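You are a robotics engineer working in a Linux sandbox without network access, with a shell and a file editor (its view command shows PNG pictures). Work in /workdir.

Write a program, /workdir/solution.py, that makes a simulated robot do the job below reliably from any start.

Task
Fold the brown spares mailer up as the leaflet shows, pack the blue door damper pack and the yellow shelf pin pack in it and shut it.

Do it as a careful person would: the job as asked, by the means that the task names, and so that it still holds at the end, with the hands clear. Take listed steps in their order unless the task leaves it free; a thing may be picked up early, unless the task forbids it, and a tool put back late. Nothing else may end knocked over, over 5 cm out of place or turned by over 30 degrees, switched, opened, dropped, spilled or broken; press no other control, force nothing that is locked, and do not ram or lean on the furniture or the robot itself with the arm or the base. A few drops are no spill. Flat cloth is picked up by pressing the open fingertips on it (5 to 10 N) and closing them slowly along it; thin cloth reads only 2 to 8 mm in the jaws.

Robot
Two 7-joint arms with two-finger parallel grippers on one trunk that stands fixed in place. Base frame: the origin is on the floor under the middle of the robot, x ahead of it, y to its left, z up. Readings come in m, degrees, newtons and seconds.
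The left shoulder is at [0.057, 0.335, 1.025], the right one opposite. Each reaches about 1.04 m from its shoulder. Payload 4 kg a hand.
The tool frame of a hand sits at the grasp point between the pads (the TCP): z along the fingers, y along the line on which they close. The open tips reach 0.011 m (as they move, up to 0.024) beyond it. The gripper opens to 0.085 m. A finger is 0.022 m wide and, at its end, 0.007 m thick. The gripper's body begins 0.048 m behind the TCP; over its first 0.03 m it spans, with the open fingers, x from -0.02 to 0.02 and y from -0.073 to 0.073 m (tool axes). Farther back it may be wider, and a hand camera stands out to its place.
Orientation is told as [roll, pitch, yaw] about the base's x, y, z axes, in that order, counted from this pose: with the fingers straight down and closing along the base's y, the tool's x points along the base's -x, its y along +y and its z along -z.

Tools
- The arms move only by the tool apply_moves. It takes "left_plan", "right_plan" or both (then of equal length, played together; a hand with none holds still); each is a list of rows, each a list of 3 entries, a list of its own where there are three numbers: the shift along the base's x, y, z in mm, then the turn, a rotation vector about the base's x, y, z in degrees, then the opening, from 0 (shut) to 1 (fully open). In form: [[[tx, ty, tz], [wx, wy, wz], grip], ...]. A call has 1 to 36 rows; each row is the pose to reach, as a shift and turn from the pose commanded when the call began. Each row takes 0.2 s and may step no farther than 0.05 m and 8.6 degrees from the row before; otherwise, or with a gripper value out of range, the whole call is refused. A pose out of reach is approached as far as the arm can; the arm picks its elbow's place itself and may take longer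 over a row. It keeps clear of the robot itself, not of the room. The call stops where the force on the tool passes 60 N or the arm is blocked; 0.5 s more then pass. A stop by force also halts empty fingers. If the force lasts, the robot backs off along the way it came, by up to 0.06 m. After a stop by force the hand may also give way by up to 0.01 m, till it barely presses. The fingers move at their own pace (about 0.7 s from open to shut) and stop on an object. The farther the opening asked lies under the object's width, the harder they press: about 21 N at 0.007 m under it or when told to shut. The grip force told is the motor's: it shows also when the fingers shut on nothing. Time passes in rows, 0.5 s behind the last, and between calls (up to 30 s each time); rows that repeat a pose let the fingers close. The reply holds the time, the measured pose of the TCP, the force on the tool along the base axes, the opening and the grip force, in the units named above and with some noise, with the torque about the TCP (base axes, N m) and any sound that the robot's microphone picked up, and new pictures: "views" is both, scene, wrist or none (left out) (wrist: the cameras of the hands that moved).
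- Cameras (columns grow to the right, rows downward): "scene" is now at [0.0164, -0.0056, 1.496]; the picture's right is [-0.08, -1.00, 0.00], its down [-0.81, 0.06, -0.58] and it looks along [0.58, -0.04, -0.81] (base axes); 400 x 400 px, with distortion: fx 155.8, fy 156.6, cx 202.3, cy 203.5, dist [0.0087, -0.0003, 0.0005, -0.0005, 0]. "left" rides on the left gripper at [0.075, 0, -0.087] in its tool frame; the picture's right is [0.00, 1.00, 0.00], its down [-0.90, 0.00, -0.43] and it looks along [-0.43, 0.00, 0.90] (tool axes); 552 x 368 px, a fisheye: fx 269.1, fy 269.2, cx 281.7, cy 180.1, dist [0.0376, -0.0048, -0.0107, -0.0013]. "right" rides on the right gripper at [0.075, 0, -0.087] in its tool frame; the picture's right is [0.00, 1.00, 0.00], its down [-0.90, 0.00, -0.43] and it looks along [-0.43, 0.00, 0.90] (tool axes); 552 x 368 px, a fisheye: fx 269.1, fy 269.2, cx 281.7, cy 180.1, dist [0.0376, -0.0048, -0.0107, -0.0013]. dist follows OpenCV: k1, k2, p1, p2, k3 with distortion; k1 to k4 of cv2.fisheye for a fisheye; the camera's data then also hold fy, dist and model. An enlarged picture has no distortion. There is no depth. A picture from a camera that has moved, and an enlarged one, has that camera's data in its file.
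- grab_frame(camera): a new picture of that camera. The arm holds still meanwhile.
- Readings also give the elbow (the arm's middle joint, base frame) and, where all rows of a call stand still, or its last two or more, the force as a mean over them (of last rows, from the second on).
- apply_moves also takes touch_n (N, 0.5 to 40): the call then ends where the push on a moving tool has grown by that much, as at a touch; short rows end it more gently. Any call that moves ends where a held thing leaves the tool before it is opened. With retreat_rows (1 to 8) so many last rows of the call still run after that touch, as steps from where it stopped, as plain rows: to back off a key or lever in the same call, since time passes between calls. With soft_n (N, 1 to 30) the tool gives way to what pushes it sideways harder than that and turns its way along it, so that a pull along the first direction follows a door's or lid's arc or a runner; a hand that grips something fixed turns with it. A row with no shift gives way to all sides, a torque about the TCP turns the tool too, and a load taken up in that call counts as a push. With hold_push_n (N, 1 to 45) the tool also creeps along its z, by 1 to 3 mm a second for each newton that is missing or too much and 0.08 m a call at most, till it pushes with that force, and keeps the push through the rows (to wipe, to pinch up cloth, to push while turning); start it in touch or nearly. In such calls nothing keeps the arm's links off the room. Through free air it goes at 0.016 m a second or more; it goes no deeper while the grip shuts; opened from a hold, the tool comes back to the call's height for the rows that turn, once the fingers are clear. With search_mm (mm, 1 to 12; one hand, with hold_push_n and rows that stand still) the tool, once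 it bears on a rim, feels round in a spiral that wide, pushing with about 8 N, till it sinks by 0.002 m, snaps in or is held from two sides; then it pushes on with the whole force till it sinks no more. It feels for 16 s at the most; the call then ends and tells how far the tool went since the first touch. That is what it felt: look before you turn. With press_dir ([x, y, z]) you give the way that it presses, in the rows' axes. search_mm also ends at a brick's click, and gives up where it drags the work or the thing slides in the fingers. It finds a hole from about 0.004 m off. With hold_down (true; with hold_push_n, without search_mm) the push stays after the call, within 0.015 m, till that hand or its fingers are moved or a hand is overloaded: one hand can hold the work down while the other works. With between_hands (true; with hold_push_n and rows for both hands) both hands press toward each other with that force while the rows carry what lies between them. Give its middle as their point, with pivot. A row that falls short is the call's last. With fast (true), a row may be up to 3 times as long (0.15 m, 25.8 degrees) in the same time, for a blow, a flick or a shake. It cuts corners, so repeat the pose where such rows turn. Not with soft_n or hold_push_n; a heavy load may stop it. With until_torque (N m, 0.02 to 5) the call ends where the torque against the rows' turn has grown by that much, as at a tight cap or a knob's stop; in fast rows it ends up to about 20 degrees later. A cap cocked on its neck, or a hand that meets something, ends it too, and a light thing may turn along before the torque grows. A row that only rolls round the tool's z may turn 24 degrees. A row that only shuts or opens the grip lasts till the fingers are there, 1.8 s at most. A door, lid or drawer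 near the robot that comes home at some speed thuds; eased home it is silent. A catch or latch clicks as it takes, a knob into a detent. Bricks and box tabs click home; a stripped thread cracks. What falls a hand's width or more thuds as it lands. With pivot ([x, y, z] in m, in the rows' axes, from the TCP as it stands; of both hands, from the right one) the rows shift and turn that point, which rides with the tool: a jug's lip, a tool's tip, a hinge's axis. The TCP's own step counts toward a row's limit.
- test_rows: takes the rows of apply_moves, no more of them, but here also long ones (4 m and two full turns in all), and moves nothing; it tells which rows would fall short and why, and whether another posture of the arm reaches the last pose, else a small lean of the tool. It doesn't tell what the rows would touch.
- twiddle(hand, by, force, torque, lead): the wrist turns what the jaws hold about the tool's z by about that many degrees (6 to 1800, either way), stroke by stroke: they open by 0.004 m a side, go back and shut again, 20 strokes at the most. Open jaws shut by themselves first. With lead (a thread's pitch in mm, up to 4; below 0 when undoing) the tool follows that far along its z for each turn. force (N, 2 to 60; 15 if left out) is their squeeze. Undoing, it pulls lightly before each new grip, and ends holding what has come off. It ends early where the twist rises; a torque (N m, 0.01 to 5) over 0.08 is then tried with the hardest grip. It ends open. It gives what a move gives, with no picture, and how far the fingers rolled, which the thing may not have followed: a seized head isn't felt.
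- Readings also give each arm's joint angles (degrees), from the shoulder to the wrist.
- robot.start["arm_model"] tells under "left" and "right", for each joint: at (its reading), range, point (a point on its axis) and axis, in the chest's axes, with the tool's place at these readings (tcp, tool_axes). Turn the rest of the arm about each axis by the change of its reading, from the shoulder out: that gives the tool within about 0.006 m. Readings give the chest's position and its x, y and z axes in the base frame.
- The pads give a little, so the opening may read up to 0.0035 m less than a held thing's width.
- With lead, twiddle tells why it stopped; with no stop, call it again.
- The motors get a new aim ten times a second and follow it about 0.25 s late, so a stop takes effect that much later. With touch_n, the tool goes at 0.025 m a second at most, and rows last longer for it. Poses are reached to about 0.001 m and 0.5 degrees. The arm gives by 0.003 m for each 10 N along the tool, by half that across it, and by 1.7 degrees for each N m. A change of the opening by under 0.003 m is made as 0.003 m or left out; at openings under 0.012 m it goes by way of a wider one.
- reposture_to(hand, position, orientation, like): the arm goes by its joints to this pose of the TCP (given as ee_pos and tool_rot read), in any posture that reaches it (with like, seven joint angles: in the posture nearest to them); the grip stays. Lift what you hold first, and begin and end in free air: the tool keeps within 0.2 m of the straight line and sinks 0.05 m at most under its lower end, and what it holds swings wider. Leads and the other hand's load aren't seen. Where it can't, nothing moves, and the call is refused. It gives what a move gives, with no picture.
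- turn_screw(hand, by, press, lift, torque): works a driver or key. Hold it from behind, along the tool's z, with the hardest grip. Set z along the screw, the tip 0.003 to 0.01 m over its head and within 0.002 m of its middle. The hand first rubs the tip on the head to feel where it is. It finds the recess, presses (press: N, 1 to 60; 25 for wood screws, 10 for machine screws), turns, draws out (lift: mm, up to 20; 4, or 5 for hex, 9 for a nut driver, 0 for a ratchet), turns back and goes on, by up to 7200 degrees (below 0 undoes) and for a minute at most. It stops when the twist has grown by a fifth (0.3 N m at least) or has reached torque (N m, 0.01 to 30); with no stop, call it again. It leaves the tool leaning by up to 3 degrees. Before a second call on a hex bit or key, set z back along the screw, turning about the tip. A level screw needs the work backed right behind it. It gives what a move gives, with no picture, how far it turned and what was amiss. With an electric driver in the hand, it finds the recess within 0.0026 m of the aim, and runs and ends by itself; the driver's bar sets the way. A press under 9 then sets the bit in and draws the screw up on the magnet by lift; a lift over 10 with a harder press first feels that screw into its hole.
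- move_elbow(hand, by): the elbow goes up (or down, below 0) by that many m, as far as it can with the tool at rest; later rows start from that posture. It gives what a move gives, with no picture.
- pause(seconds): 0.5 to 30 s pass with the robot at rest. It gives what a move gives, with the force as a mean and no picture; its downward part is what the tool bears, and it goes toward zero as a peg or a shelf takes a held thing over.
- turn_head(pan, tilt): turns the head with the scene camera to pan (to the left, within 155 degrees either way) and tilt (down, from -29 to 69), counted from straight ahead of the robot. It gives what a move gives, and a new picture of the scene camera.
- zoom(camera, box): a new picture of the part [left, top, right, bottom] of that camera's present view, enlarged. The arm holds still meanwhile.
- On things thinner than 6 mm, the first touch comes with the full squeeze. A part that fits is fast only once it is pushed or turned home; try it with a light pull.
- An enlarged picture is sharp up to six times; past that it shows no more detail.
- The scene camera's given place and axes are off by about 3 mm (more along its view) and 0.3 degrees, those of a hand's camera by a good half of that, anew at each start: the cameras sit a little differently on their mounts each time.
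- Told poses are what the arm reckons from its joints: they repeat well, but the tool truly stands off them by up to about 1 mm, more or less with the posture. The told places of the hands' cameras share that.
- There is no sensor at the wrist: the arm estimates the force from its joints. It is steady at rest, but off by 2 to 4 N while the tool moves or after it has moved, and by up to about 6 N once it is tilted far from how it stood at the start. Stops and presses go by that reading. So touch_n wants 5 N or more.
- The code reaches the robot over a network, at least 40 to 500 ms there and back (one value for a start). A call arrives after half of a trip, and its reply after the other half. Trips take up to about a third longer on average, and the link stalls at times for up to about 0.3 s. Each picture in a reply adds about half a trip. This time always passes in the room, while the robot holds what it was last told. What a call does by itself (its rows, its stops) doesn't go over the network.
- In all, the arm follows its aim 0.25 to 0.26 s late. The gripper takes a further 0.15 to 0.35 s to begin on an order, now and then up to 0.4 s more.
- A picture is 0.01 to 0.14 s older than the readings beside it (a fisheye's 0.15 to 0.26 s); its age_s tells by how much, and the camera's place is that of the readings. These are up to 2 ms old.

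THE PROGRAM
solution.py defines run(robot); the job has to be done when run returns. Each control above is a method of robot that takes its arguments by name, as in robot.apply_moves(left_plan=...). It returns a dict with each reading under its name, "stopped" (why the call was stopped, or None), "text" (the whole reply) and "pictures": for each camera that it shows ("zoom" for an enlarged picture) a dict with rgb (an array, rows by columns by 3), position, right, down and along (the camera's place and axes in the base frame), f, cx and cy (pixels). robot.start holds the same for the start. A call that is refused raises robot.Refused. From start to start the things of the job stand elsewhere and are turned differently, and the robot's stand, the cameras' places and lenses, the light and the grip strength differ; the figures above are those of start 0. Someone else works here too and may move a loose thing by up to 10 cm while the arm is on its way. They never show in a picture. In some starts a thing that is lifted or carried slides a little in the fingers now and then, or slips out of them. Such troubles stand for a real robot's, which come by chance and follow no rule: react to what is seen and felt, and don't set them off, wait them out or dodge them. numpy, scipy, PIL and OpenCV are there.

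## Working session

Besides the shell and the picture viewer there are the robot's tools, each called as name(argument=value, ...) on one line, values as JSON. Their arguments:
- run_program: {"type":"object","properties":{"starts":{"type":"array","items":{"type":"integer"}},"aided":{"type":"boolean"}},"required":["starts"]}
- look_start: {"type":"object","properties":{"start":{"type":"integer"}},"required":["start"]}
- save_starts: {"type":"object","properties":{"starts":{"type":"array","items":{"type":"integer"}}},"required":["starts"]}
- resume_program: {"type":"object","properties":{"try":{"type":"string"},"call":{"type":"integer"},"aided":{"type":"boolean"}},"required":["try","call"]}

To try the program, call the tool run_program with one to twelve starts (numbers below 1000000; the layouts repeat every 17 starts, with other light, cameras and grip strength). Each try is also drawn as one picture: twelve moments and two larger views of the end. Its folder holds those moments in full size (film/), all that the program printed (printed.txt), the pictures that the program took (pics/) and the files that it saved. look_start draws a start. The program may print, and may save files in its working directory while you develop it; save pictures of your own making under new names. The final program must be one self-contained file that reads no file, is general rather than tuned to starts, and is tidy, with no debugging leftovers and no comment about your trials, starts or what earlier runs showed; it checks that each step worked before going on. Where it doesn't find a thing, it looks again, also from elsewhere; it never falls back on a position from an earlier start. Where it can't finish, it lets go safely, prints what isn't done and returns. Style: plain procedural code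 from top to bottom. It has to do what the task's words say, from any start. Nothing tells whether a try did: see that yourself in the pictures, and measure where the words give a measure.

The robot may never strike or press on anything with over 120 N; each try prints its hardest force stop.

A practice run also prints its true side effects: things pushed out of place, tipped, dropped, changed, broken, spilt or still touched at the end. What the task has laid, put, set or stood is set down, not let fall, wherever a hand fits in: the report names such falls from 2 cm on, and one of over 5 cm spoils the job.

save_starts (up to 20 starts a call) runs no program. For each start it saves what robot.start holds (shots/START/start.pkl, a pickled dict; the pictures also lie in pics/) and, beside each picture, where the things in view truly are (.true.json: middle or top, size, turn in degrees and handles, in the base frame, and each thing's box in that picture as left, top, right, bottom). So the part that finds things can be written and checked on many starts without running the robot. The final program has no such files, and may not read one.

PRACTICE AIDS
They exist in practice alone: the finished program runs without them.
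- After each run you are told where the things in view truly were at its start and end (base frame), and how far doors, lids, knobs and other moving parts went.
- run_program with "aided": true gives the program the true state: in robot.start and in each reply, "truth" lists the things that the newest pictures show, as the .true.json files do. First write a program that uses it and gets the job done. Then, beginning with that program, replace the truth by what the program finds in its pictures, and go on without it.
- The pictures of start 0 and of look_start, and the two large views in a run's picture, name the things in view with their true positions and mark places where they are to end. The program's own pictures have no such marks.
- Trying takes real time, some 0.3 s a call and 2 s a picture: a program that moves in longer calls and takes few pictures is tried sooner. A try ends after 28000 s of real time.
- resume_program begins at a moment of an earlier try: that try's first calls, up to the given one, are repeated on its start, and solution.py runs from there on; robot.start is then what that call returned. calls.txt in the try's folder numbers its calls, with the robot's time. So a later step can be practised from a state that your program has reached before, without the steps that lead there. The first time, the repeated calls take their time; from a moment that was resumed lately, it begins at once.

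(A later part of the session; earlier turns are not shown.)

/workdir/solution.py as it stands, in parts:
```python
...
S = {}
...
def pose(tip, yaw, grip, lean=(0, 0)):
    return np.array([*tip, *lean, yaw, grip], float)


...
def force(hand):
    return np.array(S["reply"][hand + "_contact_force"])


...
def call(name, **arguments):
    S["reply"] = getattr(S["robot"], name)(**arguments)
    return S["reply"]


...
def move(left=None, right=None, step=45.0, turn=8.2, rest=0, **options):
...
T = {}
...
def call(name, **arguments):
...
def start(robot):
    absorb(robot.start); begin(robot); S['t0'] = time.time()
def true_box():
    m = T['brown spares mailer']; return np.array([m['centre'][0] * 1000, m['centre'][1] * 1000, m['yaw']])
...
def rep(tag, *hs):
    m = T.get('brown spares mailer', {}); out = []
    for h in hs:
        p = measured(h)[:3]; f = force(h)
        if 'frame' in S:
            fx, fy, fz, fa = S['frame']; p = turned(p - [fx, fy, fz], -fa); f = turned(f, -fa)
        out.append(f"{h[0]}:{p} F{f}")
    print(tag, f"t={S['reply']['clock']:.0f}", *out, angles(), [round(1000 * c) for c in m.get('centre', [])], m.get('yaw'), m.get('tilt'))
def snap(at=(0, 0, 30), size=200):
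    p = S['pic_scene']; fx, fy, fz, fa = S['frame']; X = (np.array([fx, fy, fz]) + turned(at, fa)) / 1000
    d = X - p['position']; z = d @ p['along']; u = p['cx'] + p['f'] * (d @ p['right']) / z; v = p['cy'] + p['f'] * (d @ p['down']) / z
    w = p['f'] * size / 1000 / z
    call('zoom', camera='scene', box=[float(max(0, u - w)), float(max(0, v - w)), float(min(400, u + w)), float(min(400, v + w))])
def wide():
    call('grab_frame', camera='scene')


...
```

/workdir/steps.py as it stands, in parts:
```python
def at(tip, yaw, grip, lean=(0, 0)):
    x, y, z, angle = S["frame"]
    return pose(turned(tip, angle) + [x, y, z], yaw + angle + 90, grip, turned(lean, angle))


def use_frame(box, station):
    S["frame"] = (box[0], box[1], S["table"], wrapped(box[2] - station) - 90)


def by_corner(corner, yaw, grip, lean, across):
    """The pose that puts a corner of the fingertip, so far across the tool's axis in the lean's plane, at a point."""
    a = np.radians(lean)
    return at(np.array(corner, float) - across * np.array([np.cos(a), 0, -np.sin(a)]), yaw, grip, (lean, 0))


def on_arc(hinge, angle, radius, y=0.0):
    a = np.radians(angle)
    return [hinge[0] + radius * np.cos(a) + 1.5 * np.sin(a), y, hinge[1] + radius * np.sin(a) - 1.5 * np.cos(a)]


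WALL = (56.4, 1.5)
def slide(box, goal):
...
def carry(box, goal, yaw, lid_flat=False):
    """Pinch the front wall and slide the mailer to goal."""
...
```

```bash
cd /workdir && cat steps.py && cat e4.py e5.py e6.py && cat mk.sh lg.sh film.py sheet.py
```

```text
def at(tip, yaw, grip, lean=(0, 0)):
    x, y, z, angle = S["frame"]
    return pose(turned(tip, angle) + [x, y, z], yaw + angle + 90, grip, turned(lean, angle))


def use_frame(box, station):
    S["frame"] = (box[0], box[1], S["table"], wrapped(box[2] - station) - 90)


def by_corner(corner, yaw, grip, lean, across):
    """The pose that puts a corner of the fingertip, so far across the tool's axis in the lean's plane, at a point."""
    a = np.radians(lean)
    return at(np.array(corner, float) - across * np.array([np.cos(a), 0, -np.sin(a)]), yaw, grip, (lean, 0))


def on_arc(hinge, angle, radius, y=0.0):
    a = np.radians(angle)
    return [hinge[0] + radius * np.cos(a) + 1.5 * np.sin(a), y, hinge[1] + radius * np.sin(a) - 1.5 * np.cos(a)]


WALL = (56.4, 1.5)


def slide(box, goal):
    change = wrapped(goal[2] - box[2]); part = min(1, 70 / max(abs(change), 1e-6))
    change *= part; shift = (goal[:2] - box[:2]) * part
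    pairs = [((125, 0), (-125, 0)), ((-125, 0), (125, 0)), ((0, 200), (0, -35)), ((0, -35), (0, 200)),
             ((60, 180), (-110, -35)), ((-60, 180), (110, -35)), ((-110, -35), (60, 180)), ((110, -35), (-60, 180))]
    pair = max(pairs, key=lambda q: turned(np.subtract(*q) / np.linalg.norm(np.subtract(*q)), box[2] + change / 2)[1])
    def spot(i, t, z): return pose([*(box[:2] + shift * t + turned(pair[i], box[2] + change * t)), S["table"] + z], (180, -180)[i], 0, (0, (0, -20)[i]))
    move(left=[spot(0, 0, 60), spot(0, 0, 14)], right=[spot(1, 0, 60), spot(1, 0, 14)])
    move(left=[spot(0, 0, -2)], right=[spot(1, 0, 1)], step=5); rep(f'press {pair}', 'left', 'right')
    ts = np.linspace(0, 1, 5)[1:]
    move(left=[spot(0, t, -2) for t in ts], right=[spot(1, t, 1) for t in ts], step=15); rep(f'moved {box + [*shift, change]}', 'left', 'right')
    move(left=[spot(0, 1, 80)], right=[spot(1, 1, 80)]); rep('up')


def front_wall():
    hold = lambda z, x=-15: by_corner([x, 0, z], 270, 1, -35, -11)
    push = lambda angle, r=48: by_corner(on_arc(WALL, angle, r), -270, 1, 30, -11)
    move(left=[hold(80), hold(12)], right=[by_corner([150, 0, 80], -270, 1, 30, -11), by_corner([135, 0, -18], -270, 1, 30, -11)])
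    move(left=[hold(-11)], right=[by_corner([105, 0, -18], -270, 1, 30, -11)], step=6); rep('hold', 'left', 'right')
    move(right=[push(a) for a in range(0, 91, 15)]); rep('90', 'left', 'right')
    move(right=[push(a) for a in range(100, 161, 10)], step=10); rep('160', 'left', 'right')
    move(right=[push(a) for a in (140, 120, 100, 80, 60)] + [by_corner([100, 0, 110], -270, 1, 30, -11)])
    move(left=[hold(20), hold(110, -60)]); rep('front done')


OUTLINE = np.array([(s * x, y) for s in (-1, 1) for x, y in ((142, -113), (219, -54), (219, 54), (132, 201), (77, 270), (60, 278))])


def carry(box, goal, yaw, lid_flat=False):
    """Pinch the front wall and slide the mailer to goal."""
    def grasp(b, z, grip, out=0):
        return pose([*(b[:2] + turned([0, -56.4 - out], b[2])), S["table"] + z], yaw + b[2] - box[2], grip)
    move(right=[grasp(box, 110, 0.55, 8), grasp(box, 24, 0.55, 8)])
    move(right=[grasp(box, 24, 0.2, 3), grasp(box, 24, 0)], rest=3); rep(f'pinched {width("right")}', 'right')
    count = int(abs(goal[2] - box[2]) / 16) + 1
    way = [box + (goal - box) * t / count for t in range(1, count + 1)]
    for b in way:
        b[0] = max(b[0], 195 - min(turned(c, b[2])[0] for c in OUTLINE if lid_flat or c[1] < 60))
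    move(right=[grasp(b, 25, 0) for b in way], step=25); rep(f'carried {way[-1]} {width("right")}', 'right')
    move(right=[grasp(way[-1], 24, 0.55, 6)], rest=3)
    move(right=[grasp(way[-1], 110, 0.55, 8)]); rep('released')


def back_wall():
    hold = lambda z: at([0, -158, z + 3.8], 0, 1, (0, -20))
    spot = lambda x, z, lean=30: by_corner([x, -28, z], -270, 1, lean, -11)
    push = lambda angle, r=48: by_corner(on_arc(WALL, angle, r, -28), -270, 1, 30, -11)
    move(right=[spot(200, 110), spot(310, 60), spot(305, -28)], left=[at([-150, -100, 170], 0, 1), hold(100), hold(100)])
    move(left=[hold(12)])
    move(left=[hold(-13)], right=[spot(264, -28)], step=12); rep('hold', 'left', 'right')
    move(right=[push(a, 207) for a in range(0, 31, 10)]); rep('30', 'left', 'right'); snap((0, 0, 80))
    move(right=[push(a, 207) for a in range(40, 101, 10)]); rep('100', 'left', 'right')
    move(right=[push(98, 150), push(96, 90), push(96, 48), push(110), push(122), push(132)], step=25); rep('132', 'left', 'right')
    move(right=[push(a) for a in range(140, 171, 10)], step=10); rep('170', 'left', 'right'); snap((0, 0, 80))
    move(right=[push(a) for a in (150, 130, 110, 90)] + [spot(130, 50), spot(190, 260, 0)])
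    move(left=[hold(20), hold(110), at([-230, -60, 170], 0, 1)]); rep('back done')


def hold_floor(z):
    return by_corner([-48, 5 * S["front"], z], 270, 0, -15, -11)


def ear(side):
    yaw = -90 - 90 * S["front"]
    spot = lambda x, y, z=26: by_corner([x, side * y, z], yaw, 0, 52, -7)
    move(right=[spot(185, 108, 40), spot(122, 108)])
    move(right=[spot(122, 72), spot(119, 52), spot(108, 38), spot(92, 27)], step=15); rep('ear 90', 'right')
    move(right=[spot(82, 18), spot(72, 18), spot(62, 28), spot(57, 42)], step=10); rep('ear max', 'right'); snap((60, 0, 40), 130)
    move(right=[spot(62, 26), spot(75, 18), spot(110, 22), spot(185, 40, 40)], step=20); rep('ear done')


def flap():
    yaw = -90 - 90 * S["front"]
    lift = lambda angle: by_corner(on_arc((93.2, 1.5), angle, 105), yaw, 55 / 85, 45, -34.5)
    jaws = lambda x, z, gap, lean: by_corner([x, 0, z], yaw, gap / 85, lean, -gap / 2)
    move(right=[jaws(260, 40, 55, 45), jaws(255, -42, 55, 45), jaws(205, -42, 55, 45)])
    move(right=[lift(a) for a in range(0, 46, 15)], step=25); rep('flap 45', 'left', 'right'); snap((60, 0, 40), 130)
    move(right=[lift(a) for a in range(60, 91, 15)], step=20); rep('flap 90', 'left', 'right'); snap((60, 0, 40), 130)
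    for k in ((70, 98, 55, 45), (56, 80, 53, 37), (50, 62, 50, 23), (55, 42, 42, 14), (66, 28, 30, 4), (80, 24, 15, 0), (90, 24, 0, 0)):
        move(right=[jaws(*k)], step=10, turn=5, rest=1); rep(f'roll {k} {width("right"):.1f}', 'right'); snap((60, 0, 40), 130)
    move(right=[jaws(70, 24, 30, 0)], rest=2)
    move(right=[jaws(70, 110, 30, 0)]); rep('flap done'); snap((60, 0, 40), 130)

def run(robot):
    start(robot); S['table'] = 730
    lf = np.array(T['mailer leaflet']['centre']) * 1000; edge = lf[1] - 530; cx = 460
    move(left=[pose([450, edge + 330, 950], 180, 0)], right=[pose([450, edge + 30, 950], -180, 0)])
    slide(true_box(), np.array([cx - 10, edge + 55, 0]))
    use_frame(true_box(), 0)
    front_wall()
    box = true_box()
    move(left=[pose([450, edge + 330, 900], 270, 1)])
    carry(box, np.array([cx, edge + 80, 180]), -180 + box[2], True)
    use_frame(true_box(), 180)
    back_wall()
    print(time.time() - S['t0'])

def run(robot):
    start(robot); S['table'] = 730; edge = -197; wide()
    use_frame(true_box(), 180)
    hold = lambda z: at([0, -158, z + 3.8], 0, 1, (0, -20))
    spot = lambda x, z, lean=30: by_corner([x, -20, z], -270, 1, lean, -11)
    push = lambda angle, r=48, lean=30: by_corner(on_arc(WALL, angle, r, -20), -270, 1, lean, -11)
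    move(right=[spot(200, 110), spot(310, 60), spot(305, -28)], left=[at([-150, -100, 170], 0, 1), hold(100), hold(100)])
    move(left=[hold(12)])
    move(left=[hold(-13)], right=[spot(264, -28)], step=12)
    move(right=[push(a, 207) for a in range(0, 101, 10)] + [push(98, 150), push(96, 90), push(96, 50), push(110, 50), push(122, 52, 20), push(132, 52, 10)], step=25); rep('132', 'left', 'right')
    for a in range(140, 186, 5):
        move(right=[push(a, 55, 5)], step=10); rep(f'{a}', 'right')
        if force('right')[2] > 45: break
    call('grab_frame', camera='right'); call('grab_frame', camera='left')
    call('pause', seconds=5); rep('pause', 'right')
    for a in (150, 130, 110, 100, 90, 80, 70):
        move(right=[push(a, 50, 30 if a < 120 else 15)]); rep(f'{a}', 'right')
    move(right=[spot(130, 50), spot(190, 260, 0)])
    move(left=[hold(20), hold(110), at([-230, -60, 170], 0, 1)]); rep('back done')
    print(time.time() - S['t0'])

def run(robot):
    start(robot); S['table'] = 730; edge = -197
    S['aim']['left'][5] = 270 + wrapped(S['aim']['left'][5] - 270); S['aim']['left'][6] = 0; S['aim']['right'][6] = 0
    S['aim']['left'] = measured('left'); S['aim']['right'] = measured('right')
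    wide(); use_frame(true_box(), 90); S['front'] = 1
    ear(1); ear(-1)
    flap()
    print(time.time() - S['t0'])
#!/bin/bash
cd /workdir; cat lib.py dev.py "$@" > solution.py; python3 -m py_compile solution.py && echo built
d=$(ls -d /workdir/runs/* | tail -1); cat $d/log.txt | sed 's/  */ /g; s/apply_moves//; s/\[ /[/g'
import sys,glob,os
from PIL import Image, ImageDraw
d=sorted(glob.glob('/workdir/runs/*'))[-1] if sys.argv[1]=='last' else glob.glob(f'/workdir/runs/{sys.argv[1]}*')[0]
fs=sorted(glob.glob(d+'/film/*.png')); fs=[fs[int(i)] for i in sys.argv[2].split(',')]; sz=int(sys.argv[3]); cols=min(len(fs),int(sys.argv[4]))
W=Image.new('RGB',(sz*cols,sz*((len(fs)+cols-1)//cols)))
for i,f in enumerate(fs):
    im=Image.open(f); k=sz/max(im.size); im=im.resize((int(im.size[0]*k),int(im.size[1]*k)),Image.LANCZOS); ImageDraw.Draw(im).text((3,3),os.path.basename(f)[:-4],fill=(255,255,0)); W.paste(im,((i%cols)*sz,(i//cols)*sz))
W.save('/workdir/pics/s.png')
import sys,glob,os
from PIL import Image, ImageDraw
def main():
    run=sys.argv[1]
    d=sorted(glob.glob('/workdir/runs/*'))[-1] if run=='last' else glob.glob(f'/workdir/runs/{run}*')[0]
    pat=sys.argv[2] if len(sys.argv)>2 else '*'
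    sz=int(sys.argv[3]) if len(sys.argv)>3 else 400
    cols=int(sys.argv[4]) if len(sys.argv)>4 else 4
    fs=[f for f in sorted(glob.glob(d+f'/pics/{pat}.png')) if not os.path.basename(f).startswith('000')]
    if len(sys.argv)>5: fs=eval('fs['+sys.argv[5]+']') if ':' in sys.argv[5] else [fs[int(i)] for i in sys.argv[5].split(',')]
    rows=(len(fs)+cols-1)//cols
    W=Image.new('RGB',(sz*min(cols,len(fs)),sz*rows))
    for i,f in enumerate(fs):
        im=Image.open(f); k=sz/max(im.size); im=im.resize((int(im.size[0]*k),int(im.size[1]*k)),Image.LANCZOS)
        ImageDraw.Draw(im).text((3,3),os.path.basename(f)[:-4],fill=(255,255,0))
        W.paste(im,((i%cols)*sz,(i//cols)*sz))
    W.save('/workdir/pics/s.png'); print(d,len(fs))
main()
```

View /workdir/pics/leaf.png

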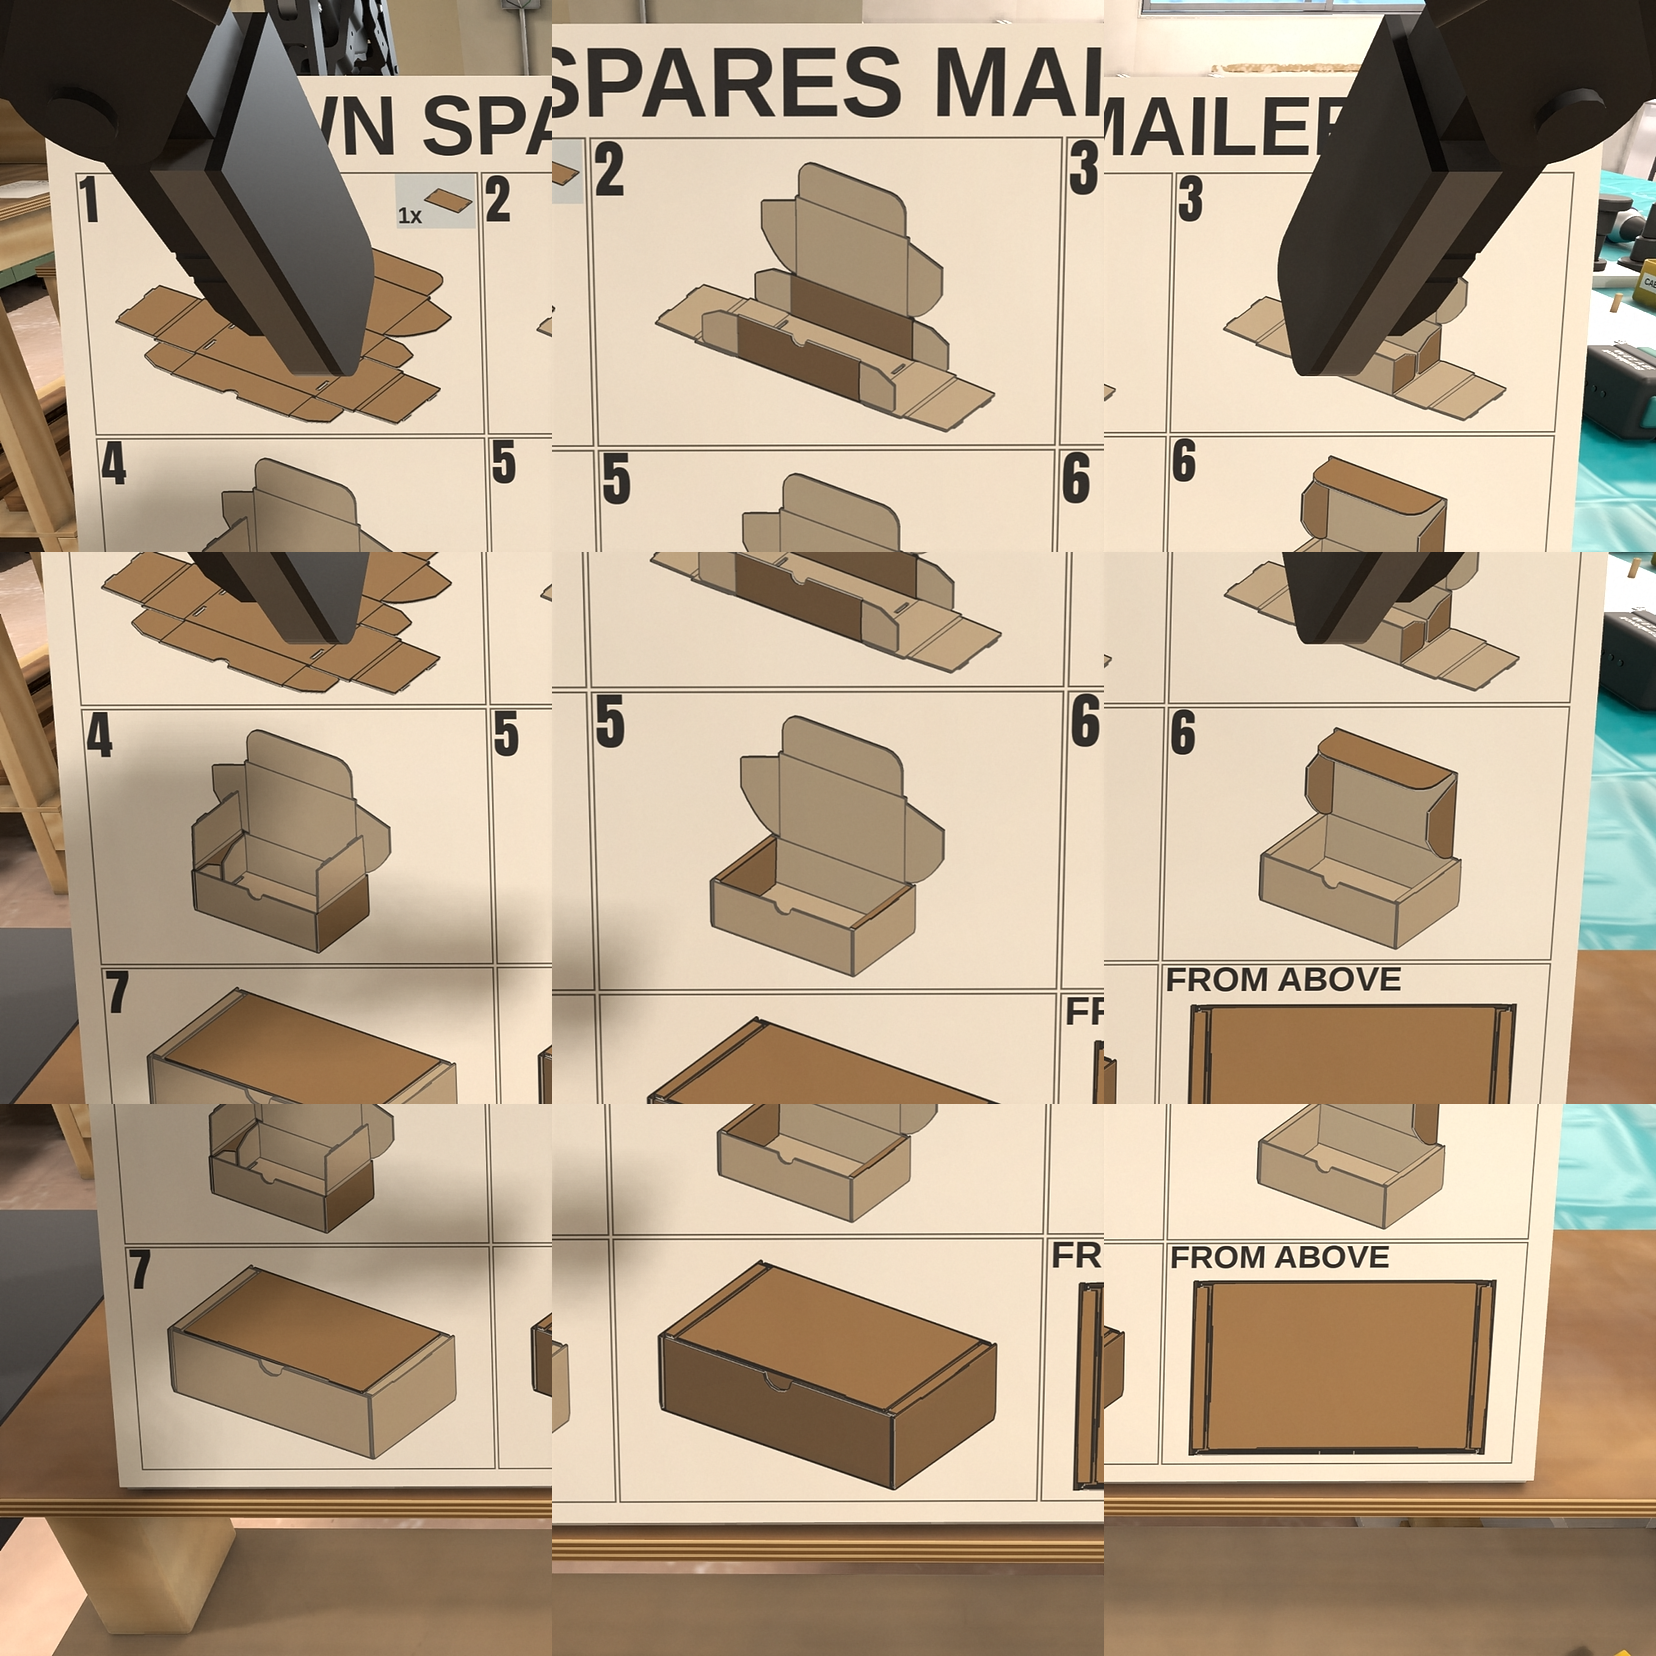

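View /workdir/start0/pics/000_scene.png

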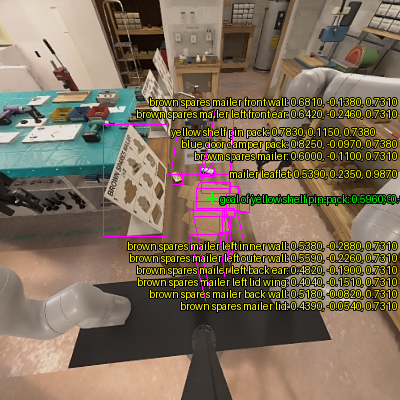

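```bash
cd /workdir && ls runs && cat runs/019*/printed.txt | tail -40 && cat runs/018*/printed.txt | tail -50; cat shots/16/pics/000_scene.true.json | head -c 5000
```

```text
002_start0
003_start0
004_start0
005_start16
006_start16
007_start16
008_start16
009_start16
010_start16
011_start16
012_start16
013_start6
014_start0
014_start5
014_start6
015_start16
016_start16
017_start16
018_start16
019_start16
132 t=69 l:[   0.8 -157.5    5.3] F[-6.5 -1.1 30.5] r:[ 35.1 -21.2  37.8] F[1.8 0.1 1. ] BW=132 FW=75 RFE=-12 TF=1 [460, -115, 732] -180.0 0
140 t=70 r:[ 30.1 -20.9  36.6] F[ 6.8 -0.2  3.8] BW=137 FW=75 LBE=-2 RBE=-2 RFE=-12 TF=1 [460, -115, 732] -180.0 0
145 t=71 r:[ 28.4 -20.9  34.1] F[ 9.  -1.3  6.8] BW=140 FW=75 LBE=-6 RBE=-6 RFE=-12 TF=1 [460, -114, 732] -180.0 0
150 t=72 r:[ 26.6 -20.7  32. ] F[10.4 -2.4 10.8] BW=143 FW=75 LBE=-12 RBE=-12 RFE=-12 TF=1 [460, -114, 731] -180.0 0
155 t=74 r:[ 24.6 -20.8  29.9] F[14.  -2.9 16. ] BW=146 FW=75 LBE=-19 RBE=-19 RFE=-12 TF=1 [460, -114, 731] -180.0 0
160 t=75 r:[ 23.4 -20.8  27.8] F[15.8 -3.2 20.3] BW=149 FW=75 LBE=-26 RBE=-26 RFE=-12 TF=1 [460, -114, 731] -179.0 0
165 t=76 r:[ 22.1 -20.6  25.7] F[16.4 -4.  25.1] BW=151 FW=75 LBE=-34 RBE=-34 RFE=-12 [460, -114, 731] -179.0 0
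170 t=77 r:[ 20.6 -20.5  22.7] F[16.2 -5.  28.7] BW=155 FW=75 LBE=-47 RBE=-47 RFE=-12 [460, -114, 731] -179.0 0
175 t=78 r:[ 18.3 -20.6  17.5] F[12.2 -4.  26.9] BW=161 FW=66 LBE=-70 lid=-6 RBE=-70 RFE=-12 [460, -114, 731] -179.0 0
180 t=79 r:[ 17.8 -20.5  15.9] F[13.9 -4.7 35.8] BW=163 FW=66 LBE=-78 lid=-9 RBE=-78 RFE=-12 [461, -114, 731] -179.0 0
185 t=80 r:[ 17.5 -20.5  15.1] F[15.1 -6.7 44.4] BW=164 FW=66 LBE=-79 lid=-11 RBE=-79 RFE=-12 [461, -114, 731] -179.0 0
pause t=87 r:[ 17.4 -20.1  15. ] F[14.8 -5.9 44.1] BW=164 FW=66 LBE=-79 lid=-11 RBE=-79 RFE=-12 [461, -114, 731] -179.0 0
150 t=88 r:[ 24.9 -21.1  24.8] F[ 0.2 -0.2  1.2] BW=149 FW=66 LBE=-49 RBE=-49 RFE=-12 [461, -114, 732] -179.0 0
130 t=90 r:[ 36.6 -20.5  37.1] F[ 0.5 -0.3  0.6] BW=130 FW=66 LBE=-45 RBE=-45 RFE=-12 TF=1 [461, -114, 732] -179.0 0
110 t=91 r:[ 50.  -20.4  43.2] F[-2.  -0.7  0.9] BW=110 FW=66 LBE=-45 RBE=-45 RFE=-12 TF=1 [461, -114, 732] -179.0 0
100 t=92 r:[ 59.5 -20.3  45.3] F[-1.6 -0.7  2.3] BW=101 FW=66 LBE=-45 RBE=-45 RFE=-12 TF=1 [461, -114, 732] -179.0 0
90 t=93 r:[ 67.6 -20.7  45.2] F[-0.6 -1.4 -0.2] BW=101 FW=66 LBE=-45 RBE=-45 RFE=-12 TF=1 [461, -114, 732] -179.0 0
80 t=94 r:[ 76.7 -20.7  44.8] F[-2.6 -1.3  0.6] BW=101 FW=66 LBE=-45 RBE=-45 RFE=-12 TF=1 [461, -114, 732] -179.0 0
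70 t=95 r:[ 84.8 -20.9  42.3] F[-2.5 -1.7  0.6] BW=101 FW=66 LBE=-45 RBE=-45 RFE=-12 TF=1 [461, -114, 732] -179.0 0
back done t=101 BW=101 FW=66 LBE=-45 RBE=-45 RFE=-12 TF=1 [460, -114, 732] -180.0 0
123.4541072845459
ear 90 t=113 r:[95.4 27.5 20.1] F[ 0.8 -3.9  0.9] BW=70 FW=82 LBE=-8 LFE=88 RBE=-8 RFE=-12 [482, -48, 731] 90.0 0
ear max t=116 r:[60.8 42.1 19.6] F[-0.2 -5.   2.1] BW=70 FW=66 LBE=-8 LFE=164 RBE=-8 RFE=-12 [482, -48, 731] 90.0 0
ear done t=119 BW=70 FW=66 LFE=87 RBE=-8 RFE=-12 [482, -48, 731] 90.0 0
ear 90 t=124 r:[ 95.6 -26.1  20. ] F[-0.1 -3.4  0.8] BW=84 FW=66 LBE=88 LFE=87 RBE=-8 RFE=-12 [483, -48, 731] 91.0 0
ear max t=126 r:[ 61.4 -41.3  20. ] F[-0.4 -2.3  0.2] BW=62 FW=66 LBE=164 LFE=87 RBE=-8 RFE=-12 [483, -48, 731] 91.0 0
ear done t=129 BW=62 FW=66 LBE=86 LFE=87 RBE=-8 RFE=-12 [483, -48, 731] 91.0 0
flap 45 t=134 l:[-36.7   5.6   4.9] F[-4.4 -3.9 21.3] r:[192.7   0.8  49.7] F[ 0.8 -2.1  0.6] BW=62 FW=66 LBE=86 LFE=87 LIW=7 LOW=41 LWT=8 RBE=-8 RFE=-12 [483, -48, 731] 91.0 0
flap 90 t=136 l:[-36.7   5.7   4.9] F[-4.3 -3.8 21.5] r:[119.6   0.9  81.8] F[-0.2 -2.5  1.1] BW=62 FW=66 LBE=87 LFE=87 LIW=6 LOW=85 LWT=7 RBE=-8 RFE=-12 [483, -48, 731] 91.0 0
roll (70, 98, 55, 45) 54.8 t=138 r:[89.7  0.9 78.3] F[ 0.9 -2.6  1.1] BW=62 FW=66 LBE=108 LFE=111 LIW=9 LOW=98 LWT=11 RBE=-8 RFE=-12 [483, -48, 731] 91.0 0
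roll (56, 80, 53, 37) 52.4 t=141 r:[76.9  1.1 64. ] F[-0.4 -2.9  3.7] BW=62 FW=66 LBE=112 LFE=115 LIW=14 LOW=99 LWT=38 RBE=-8 RFE=-12 [483, -48, 731] 91.0 0
roll (50, 62, 50, 23) 50.0 t=144 r:[72.8  1.  54. ] F[-1.8 -2.2  6. ] BW=62 FW=66 LBE=118 LFE=124 LIW=29 LOW=101 LWT=51 RBE=-8 RFE=-12 [483, -48, 731] 91.0 0
roll (55, 42, 42, 14) 44.4 t=146 r:[70.5  1.4 51. ] F[-0.9 -7.7 27.4] BW=63 FW=66 LBE=119 LFE=131 LIW=54 LOW=103 LWT=39 RBE=-8 RFE=-12 [483, -48, 731] 91.0 0
roll (66, 28, 30, 4) 34.0 t=149 r:[67.   1.5 53.8] F[ -7.6 -13.1  49.2] BW=64 FW=65 LBE=119 LFE=131 LIW=62 LOW=103 LWT=34 RBE=-8 RFE=-12 [483, -48, 731] 91.0 0
roll (80, 24, 15, 0) 32.4 t=150 r:[67.5  1.7 53.8] F[-16.4 -13.9  53. ] BW=64 FW=65 LBE=118 LFE=130 LIW=63 LOW=102 LWT=34 RBE=-8 RFE=-12 [483, -49, 731] 91.0 0
roll (90, 24, 0, 0) 32.0 t=152 r:[68.1  1.7 53.4] F[-20.  -12.1  50.5] BW=64 FW=66 LBE=118 LFE=129 LIW=65 LOW=101 LWT=33 RBE=-8 RFE=-12 [484, -49, 731] 91.0 0
   > STOP stopped in row 3 (right hand): the held thing left the tool; the commanded pose is now the measured one
flap done t=156 BW=65 FW=66 LBE=87 LFE=87 LIW=35 LOW=60 LWT=25 RBE=-8 RFE=-12 [484, -48, 731] 91.0 0
155.0256805419922
{"time_s": 0.0, "things": [{"name": "brown spares mailer", "centre": [0.507, -0.06, 0.731], "size": [0.186, 0.113, 0.003], "yaw": 1.0, "tilt": 0, "foot_top_z": [0.73, 0.733], "box": [226, 199, 256, 239]}, {"name": "blue door damper pack", "centre": [0.81, -0.031, 0.738], "size": [0.09, 0.046, 0.017], "yaw": -29.0, "tilt": 0, "foot_top_z": [0.73, 0.747], "box": [233, 158, 251, 174]}, {"name": "brown spares mailer inside", "top": [0.507, -0.056, 0.733], "size": [0.142, 0.086], "yaw": 1.0}, {"name": "yellow shelf pin pack", "centre": [0.802, 0.067, 0.738], "size": [0.09, 0.046, 0.017], "yaw": -17.0, "tilt": 0, "foot_top_z":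 [0.73, 0.747], "box": [215, 157, 231, 173]}, {"name": "mailer leaflet", "centre": [0.55, 0.333, 0.987], "size": [0.42, 0.155, 0.283], "yaw": 0.0, "tilt": 0, "foot_top_z": [0.845, 1.128], "box": [92, 83, 179, 224]}, {"name": "brown spares mailer tuck flap", "centre": [0.502, 0.191, 0.731], "handles": [[0.502, 0.21, 0.731]], "moves": "turns", "axis": [1.0, 0.02, 0.0], "pivot": [0.503, 0.165, 0.731], "now": -0.0, "shut_open": [90.0, 0.0], "box": [176, 194, 195, 224]}, {"name": "brown spares mailer lid", "centre": [0.504, 0.111, 0.731], "moves": "turns", "axis": [1.0, 0.02, 0.0], "pivot": [0.505, 0.056, 0.731], "now": -0.0, "shut_open": [90.0, 0.0], "box": [187, 194, 218, 230]}, {"name": "brown spares mailer right lid wing", "centre": [0.607, 0.114, 0.731], "handles": [[0.627, 0.126, 0.731]], "moves": "turns", "axis": [0.02, -1.0, 0.0], "pivot": [0.586, 0.111, 0.731], "now": 0.0, "shut_open": [90.0, 0.0], "box": [197, 187, 218, 198]}, {"name": "brown spares mailer left lid wing", "centre": [0.4, 0.109, 0.731], "handles": [[0.379, 0.121, 0.731]], "moves": "turns", "axis": [-0.02, 1.0, 0.0], "pivot": [0.422, 0.107, 0.731], "now": 0.0, "shut_open": [90.0, 0.0], "box": [188, 226, 212, 239]}, {"name": "brown spares mailer back wall", "centre": [0.505, 0.027, 0.731], "moves": "turns", "axis": [1.0, 0.02, 0.0], "pivot": [0.506, -0.003, 0.731], "now": -0.0, "shut_open": [90.0, 0.0], "box": [212, 197, 231, 234]}, {"name": "brown spares mailer front wall", "centre": [0.509, -0.145, 0.731], "moves": "turns", "axis": [-1.0, -0.02, 0.0], "pivot": [0.508, -0.116, 0.731], "now": 0.0, "shut_open": [90.0, 0.0], "box": [255, 203, 269, 241]}, {"name": "brown spares mailer right back ear", "centre": [0.62, 0.027, 0.731], "handles": [[0.64, 0.024, 0.731]], "moves": "turns", "axis": [0.02, -1.0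, 0.0], "pivot": [0.595, 0.029, 0.731], "now": 0.0, "shut_open": [90.0, 0.0], "box": [219, 189, 232, 199]}, {"name": "brown spares mailer left back ear", "centre": [0.391, 0.023, 0.731], "handles": [[0.371, 0.018, 0.731]], "moves": "turns", "axis": [-0.02, 1.0, 0.0], "pivot": [0.415, 0.025, 0.731], "now": 0.0, "shut_open": [90.0, 0.0], "box": [212, 231, 226, 245]}, {"name": "brown spares mailer left front ear", "centre": [0.394, -0.147, 0.731], "handles": [[0.374, -0.143, 0.731]], "moves": "turns", "axis": [-0.02, 1.0, 0.0], "pivot": [0.419, -0.148, 0.731], "now": -0.0, "shut_open": [90.0, 0.0], "box": [255, 238, 268, 252]}, {"name": "brown spares mailer right front ear", "centre": [0.624, -0.142, 0.731], "handles": [[0.643, -0.138, 0.731]], "moves": "turns", "axis": [0.02, -1.0, 0.0], "pivot": [0.599, -0.145, 0.731], "now": -0.0, "shut_open": [90.0, 0.0], "box": [256, 194, 268, 204]}, {"name": "brown spares mailer left outer wall", "centre": [0.384, -0.062, 0.731], "moves": "turns", "axis": [-0.02, 1.0, 0.0], "pivot": [0.414, -0.062, 0.731], "now": -0.0, "shut_open": [90.0, 0.0], "box": [224, 234, 255, 253]}]}
```

```bash
cd /workdir && cp steps.py steps_old.py && python3 - <<'EOF'
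s=open('steps.py').read()
a=s.index('def front_wall'); b=s.index('OUTLINE =')
s=s[:a]+'''def wall(reach):
    hold = lambda z: at([0, -158, z + 3.8], 0, 1, (0, -20))
    spot = lambda x, z, lean=30: by_corner([x, -20, z], -270, 1, lean, -11)
    push = lambda angle, r=48, lean=30: by_corner(on_arc(WALL, angle, r, -20), -270, 1, lean, -11)
    r = reach - 12
    move(right=[spot(140, 130), spot(reach + 90, 60), spot(reach + 84, -22)], left=[at([-150, -100, 170], 0, 1), hold(100), hold(100)])
    move(left=[hold(12)])
    move(left=[hold(-13)], right=[spot(r + 57, -22)], step=12); rep('hold', 'left', 'right')
    move(right=[push(a, r) for a in range(0, 101, 10)], step=25); rep('100', 'left', 'right')
    move(right=[push(98, min(r, 150)), push(96, min(r, 90)), push(96, 50), push(110, 50), push(122, 52, 20), push(132, 52, 10)], step=25); rep('132', 'left', 'right')
    move(right=[push(a, 55, 5) for a in range(140, 171, 10)], step=6); rep('170', 'right')
    for a in range(175, 191, 5):
        move(right=[push(a, 55, 5)], step=6); rep(f'{a}', 'right')
        if force('right')[2] > 38: break
    call('pause', seconds=6); rep('pause', 'right'); snap((0, 0, 60))
    move(right=[push(150, 52, 10), push(130, 50, 15), push(110, 50), push(90, 50), push(70, 50), spot(130, 50), spot(min(190, reach + 60), reach + 50, 0)])
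    move(left=[hold(20), hold(110), at([-230, -60, 170], 0, 1)]); rep('wall done')


'''+s[b:]
a=s.index('def back_wall'); b=s.index('def hold_floor')
s=s[:a]+s[b:]
open('steps.py','w').write(s)
EOF
cat > e7.py <<'EOF'

def run(robot):
    start(robot); S['table'] = 730
    lf = np.array(T['mailer leaflet']['centre']) * 1000; edge = lf[1] - 530; cx = 460
    move(left=[pose([450, edge + 330, 950], 180, 0)], right=[pose([450, edge + 30, 950], -180, 0)])
    slide(true_box(), np.array([cx - 10, edge + 62, 0]))
    wide(); use_frame(true_box(), 0)
    wall(59)
    wide(); box = true_box()
    carry(box, np.array([cx, edge + 80, 180]), -180 + box[2], True)
    wide(); use_frame(true_box(), 180)
    wall(221)
    wide(); rep('end')
    print(time.time() - S['t0'])
EOF
./mk.sh steps.py e7.py; cat runs/017*/printed.txt | head -30; ls runs/017*; grep -n "carry" -A8 runs/017*/solution.py 2>/dev/null | tail -30
```

```text
built
hold t=64 l:[   0.8 -158.3    5.3] F[-7.4 -2.5 30.3] r:[274.2 -28.4 -34. ] F[-0.7 -1.3  0.2] FW=75 RFE=-12 [460, -116, 732] -180.0 0
30 t=65 l:[   0.9 -158.2    5.3] F[-6.9 -2.5 30.1] r:[246.3 -28.5  97.5] F[ 1.2 -0.2 -1.1] BW=20 FW=75 lid=13 RFE=-12 RIW=2 ROW=-1 RWT=1 TF=4 [460, -115, 737] -180.0 2
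100 t=68 l:[   1.  -158.2    5.3] F[-6.2 -2.2 29.6] r:[ 31.9 -28.6 199.3] F[ 0.6 -0.8  0.1] BW=92 FW=75 lid=10 RFE=-12 TF=4 [460, -115, 732] -180.0 1
132 t=71 l:[   1.  -158.1    5.3] F[-6.5 -2.3 29.8] r:[ 37.5 -27.8  32. ] F[ 3.6 -0.5  2.2] BW=131 FW=75 RFE=-12 TF=1 [460, -115, 732] -180.0 0
170 t=73 l:[   1.  -157.9    5.3] F[-6.1 -1.6 29.3] r:[ 28.  -27.   22.2] F[20.2 -5.1 43.8] BW=145 FW=75 LBE=-11 RBE=-11 RFE=-12 [460, -115, 731] -180.0 0
back done t=80 BW=75 FW=75 LFE=-12 RBE=-8 RFE=-12 TF=1 [460, -115, 732] -180.0 0
pinched 2.8 t=88 r:[-55.7   0.1  24. ] F[0.2 1.9 0.2] BW=72 FW=90 LBE=-8 LFE=-12 RBE=-8 RFE=-12 [460, -116, 732] -180.0 0
carried [480. -47.  90.] 2.8 t=92 r:[-66.9  76.3  25.1] F[ 0.4  0.3 -0.7] BW=70 FW=89 LBE=-8 LFE=-12 RBE=-8 RFE=-12 TF=1 [480, -48, 732] 90.0 1
released t=95 BW=70 FW=75 LFE=-12 RBE=-8 RFE=-12 TF=1 [482, -48, 731] 90.0 0
hold t=108 l:[-37.1   4.5   4.9] F[-5.5 -5.2 22.7] BW=70 FW=75 LFE=-12 RBE=-8 RFE=-12 [482, -48, 731] 90.0 0
115.02481603622437
calls.txt
film
film.png
log.txt
pics
printed.txt
solution.py
214:def carry(box, goal, yaw, lid_flat=False):
215-    """Pinch the front wall and slide the mailer to goal."""
216-    def grasp(b, z, grip, out=0):
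217-        return pose([*(b[:2] + turned([0, -56.4 - out], b[2])), S["table"] + z], yaw + b[2] - box[2], grip)
218-    move(right=[grasp(box, 110, 0.55, 8), grasp(box, 24, 0.55, 8)])
219-    move(right=[grasp(box, 24, 0.2, 3), grasp(box, 24, 0)], rest=3); rep(f'pinched {width("right")}', 'right')
220-    count = int(abs(goal[2] - box[2]) / 16) + 1
221-    way = [box + (goal - box) * t / count for t in range(1, count + 1)]
222-    for b in way:
--
275:    carry(box, np.array([480, edge + 150, 90]), box[2] - 360)
276-    use_frame(true_box(), 90); S['front'] = 1
277-    move(right=[at([200, 60, 120], -180, 0, (20, 0))], left=[at([-160, 0, 170], 270, 0)])
278-    move(left=[hold_floor(110), hold_floor(12)], right=[at([220, 60, 60], -180, 0, (52, 0))])
279-    move(left=[hold_floor(-9)], step=6); rep('hold', 'left')
280-    print(time.time() - S['t0'])
```

run_program(starts=[16], aided=true)

```text
start 16: the program crashed; ended at 99 s after 44 calls; force stops 2, the hardest at 74 N; side effects: spares leaflet is still touched; picture: runs/020_start16/film.png
truly, at the start (base frame, m): brown spares mailer middle [0.507, -0.06, 0.731], turned 1.0 degrees; blue door damper pack middle [0.81, -0.031, 0.738], turned -29.0 degrees; brown spares mailer inside top [0.507, -0.056, 0.733], turned 1.0 degrees; yellow shelf pin pack middle [0.802, 0.067, 0.738], turned -17.0 degrees; mailer leaflet middle [0.55, 0.333, 0.987], turned 0.0 degrees; brown spares mailer tuck flap middle [0.502, 0.191, 0.731], turned to -0.0 degrees (shut 90.0, open 0.0); brown spares mailer lid middle [0.504, 0.111, 0.731], turned to -0.0 degrees (shut 90.0, open 0.0); brown spares mailer right lid wing middle [0.607, 0.114, 0.731], turned to 0.0 degrees (shut 90.0, open 0.0);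 brown spares mailer left lid wing middle [0.4, 0.109, 0.731], turned to 0.0 degrees (shut 90.0, open 0.0); brown spares mailer back wall middle [0.505, 0.027, 0.731], turned to -0.0 degrees (shut 90.0, open 0.0); brown spares mailer front wall middle [0.509, -0.145, 0.731], turned to 0.0 degrees (shut 90.0, open 0.0); brown spares mailer right back ear middle [0.62, 0.027, 0.731], turned to 0.0 degrees (shut 90.0, open 0.0); brown spares mailer left back ear middle [0.391, 0.023, 0.731], turned to 0.0 degrees (shut 90.0, open 0.0); brown spares mailer left front ear middle [0.394, -0.147, 0.731], turned to -0.0 degrees (shut 90.0, open 0.0); brown spares mailer right front ear middle [0.624, -0.142, 0.731], turned to -0.0 degrees (shut 90.0, open 0.0); brown spares mailer left outer wall middle [0.384, -0.062, 0.731], turned to -0.0 degrees (shut 90.0, open 0.0)
truly, at the end (base frame, m): brown spares mailer middle [0.428, 0.003, 0.732], turned 17.0 degrees; blue door damper pack middle [0.81, -0.031, 0.738], turned -29.0 degrees; brown spares mailer inside top [0.427, 0.006, 0.733], turned 17.0 degrees; yellow shelf pin pack middle [0.802, 0.067, 0.738], turned -17.0 degrees; brown spares mailer back wall middle [0.403, 0.085, 0.731], turned to 0.0 degrees (shut 90.0, open 0.0); brown spares mailer right back ear middle [0.513, 0.117, 0.732], turned to 0.1 degrees (shut 90.0, open 0.0); brown spares mailer lid middle [0.379, 0.166, 0.732], turned to 0.0 degrees (shut 90.0, open 0.0); brown spares mailer front wall middle [0.444, -0.048, 0.761], turned to 96.5 degrees (shut 90.0, open 0.0); brown spares mailer right outer wall middle [0.546, 0.039, 0.732], turned to -0.0 degrees (shut 90.0, open 0.0); brown spares mailer right lid wing middle [0.477, 0.197, 0.732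], turned to 0.0 degrees (shut 90.0, open 0.0); mailer leaflet middle [0.583, 0.322, 0.987], turned 0.0 degrees; brown spares mailer left back ear middle [0.294, 0.05, 0.732], turned to 0.2 degrees (shut 90.0, open 0.0); brown spares mailer right wall top middle [0.577, 0.048, 0.732], turned to 0.0 degrees (shut 90.0, open 0.0); brown spares mailer right front ear middle [0.552, -0.033, 0.761], turned to -43.6 degrees (shut 90.0, open 0.0); brown spares mailer left lid wing middle [0.279, 0.136, 0.732], turned to 0.6 degrees (shut 90.0, open 0.0); brown spares mailer left outer wall middle [0.311, -0.033, 0.732], turned to 0.0 degrees (shut 90.0, open 0.0)
truly, parts that move: brown spares mailer tuck flap turns from 90 (shut) to 0 (open) degrees: -0 at the start, -0 to -0 on the way, 0 at the end; brown spares mailer lid turns from 90 (shut) to 0 (open) degrees: -0 at the start, -0.1 to -0 on the way, 0 at the end; brown spares mailer right lid wing turns from 90 (shut) to 0 (open) degrees: 0 at the start, 0 to 0 on the way, 0 at the end; brown spares mailer left lid wing turns from 90 (shut) to 0 (open) degrees: 0 at the start, 0 to 0.6 on the way, 0.6 at the end; brown spares mailer back wall turns from 90 (shut) to 0 (open) degrees: -0 at the start, -0.5 to 0.1 on the way, 0 at the end; brown spares mailer front wall turns from 90 (shut) to 0 (open) degrees: 0 at the start, 0 to 162.6 on the way, 96.5 at the end; brown spares mailer right back ear turns from 90 (shut) to 0 (open) degrees: 0 at the start, 0 to 0.1 on the way, 0.1 at the end; brown spares mailer left back ear turns from 90 (shut) to 0 (open) degrees: 0 at the start, 0 to 0.2 on the way, 0.2 at the end
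  9.7  5.4] FW=96 RFE=-44 [428, 3, 732] 17.0 0
   >  right hand out of reach, approached as far as the arm can: row 1 (row 1: the arm would meet the other arm; short by 0.004 m and 2.0 degrees) the left forearm leant on something, up to 31 N hardest pre
170 t=82 r:[ 57.1 -18.5  45.8] F[-1.6 11.1  5. ] FW=96 RFE=-44 [428, 3, 732] 17.0 0
   >  the left forearm leant on something, up to 29 N hardest press of base, trunk or arm so far: 40 N stops so far: 5, the hardest at 74 N
175 t=84 r:[ 56.9 -18.1  41.5] F[-1.   9.9  5.7] FW=96 RFE=-44 [428, 3, 732] 17.0 0
   >  right hand out of reach, approached as far as the arm can: row 1 (row 1: the arm would meet the other arm; short by 0.005 m and 0.0 degrees) the left forearm leant on something, up to 28 N hardest pre
180 t=85 r:[ 56.8 -18.1  41.6] F[-1.  10.   5.8] FW=96 RFE=-44 [428, 3, 732] 17.0 0
   >  right hand out of reach, approached as far as the arm can: row 1 (row 1: the arm would meet the other arm; short by 0.005 m and 0.0 degrees) the left forearm leant on something, up to 28 N hardest pre
185 t=86 r:[ 56.8 -18.1  41.6] F[-1.1 10.   5.8] FW=96 RFE=-44 [428, 3, 732] 17.0 0
   >  the left forearm leant on something, up to 28 N hardest press of base, trunk or arm so far: 40 N stops so far: 5, the hardest at 74 N
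190 t=88 r:[ 57.5 -18.   36.7] F[-1.   9.1  4.6] FW=96 RFE=-44 [428, 3, 732] 17.0 0
pause t=94 r:[ 57.8 -18.2  36.2] F[-1.2  8.8  4.7] FW=96 RFE=-44 [428, 3, 732] 17.0 0
   > STOP right hand out of reach, approached as far as the arm can: row 3 (row 3: the arm would meet the other arm; short by 0.004 m and 4.0 degrees) the left forearm leant on something, up to 34 N hardest pre
   > STOP left hand out of reach, approached as far as the arm can: row 1 (row 1: joint 6, 7 at its end (1 is at the shoulder); short by 0.011 m and 7.0 degrees) the left forearm leant on something, up to 62 N 
wall done t=98 FW=96 RFE=-44 [428, 3, 732] 17.0 0
Traceback (most recent call last):
  File "solution.py", line 273, in run
    wide(); rep('end')
            ~~~^^^^^^^
  File "solution.py", line 153, in rep
    print(tag, f"t={S['reply']['clock']:.0f}", *out, angles(), [round(1000 * c) for c in m.get('centre', [])], m.get('yaw'), m.get('tilt'))
                    ~~~~~~~~~~^^^^^^^^^
KeyError: 'clock'
```

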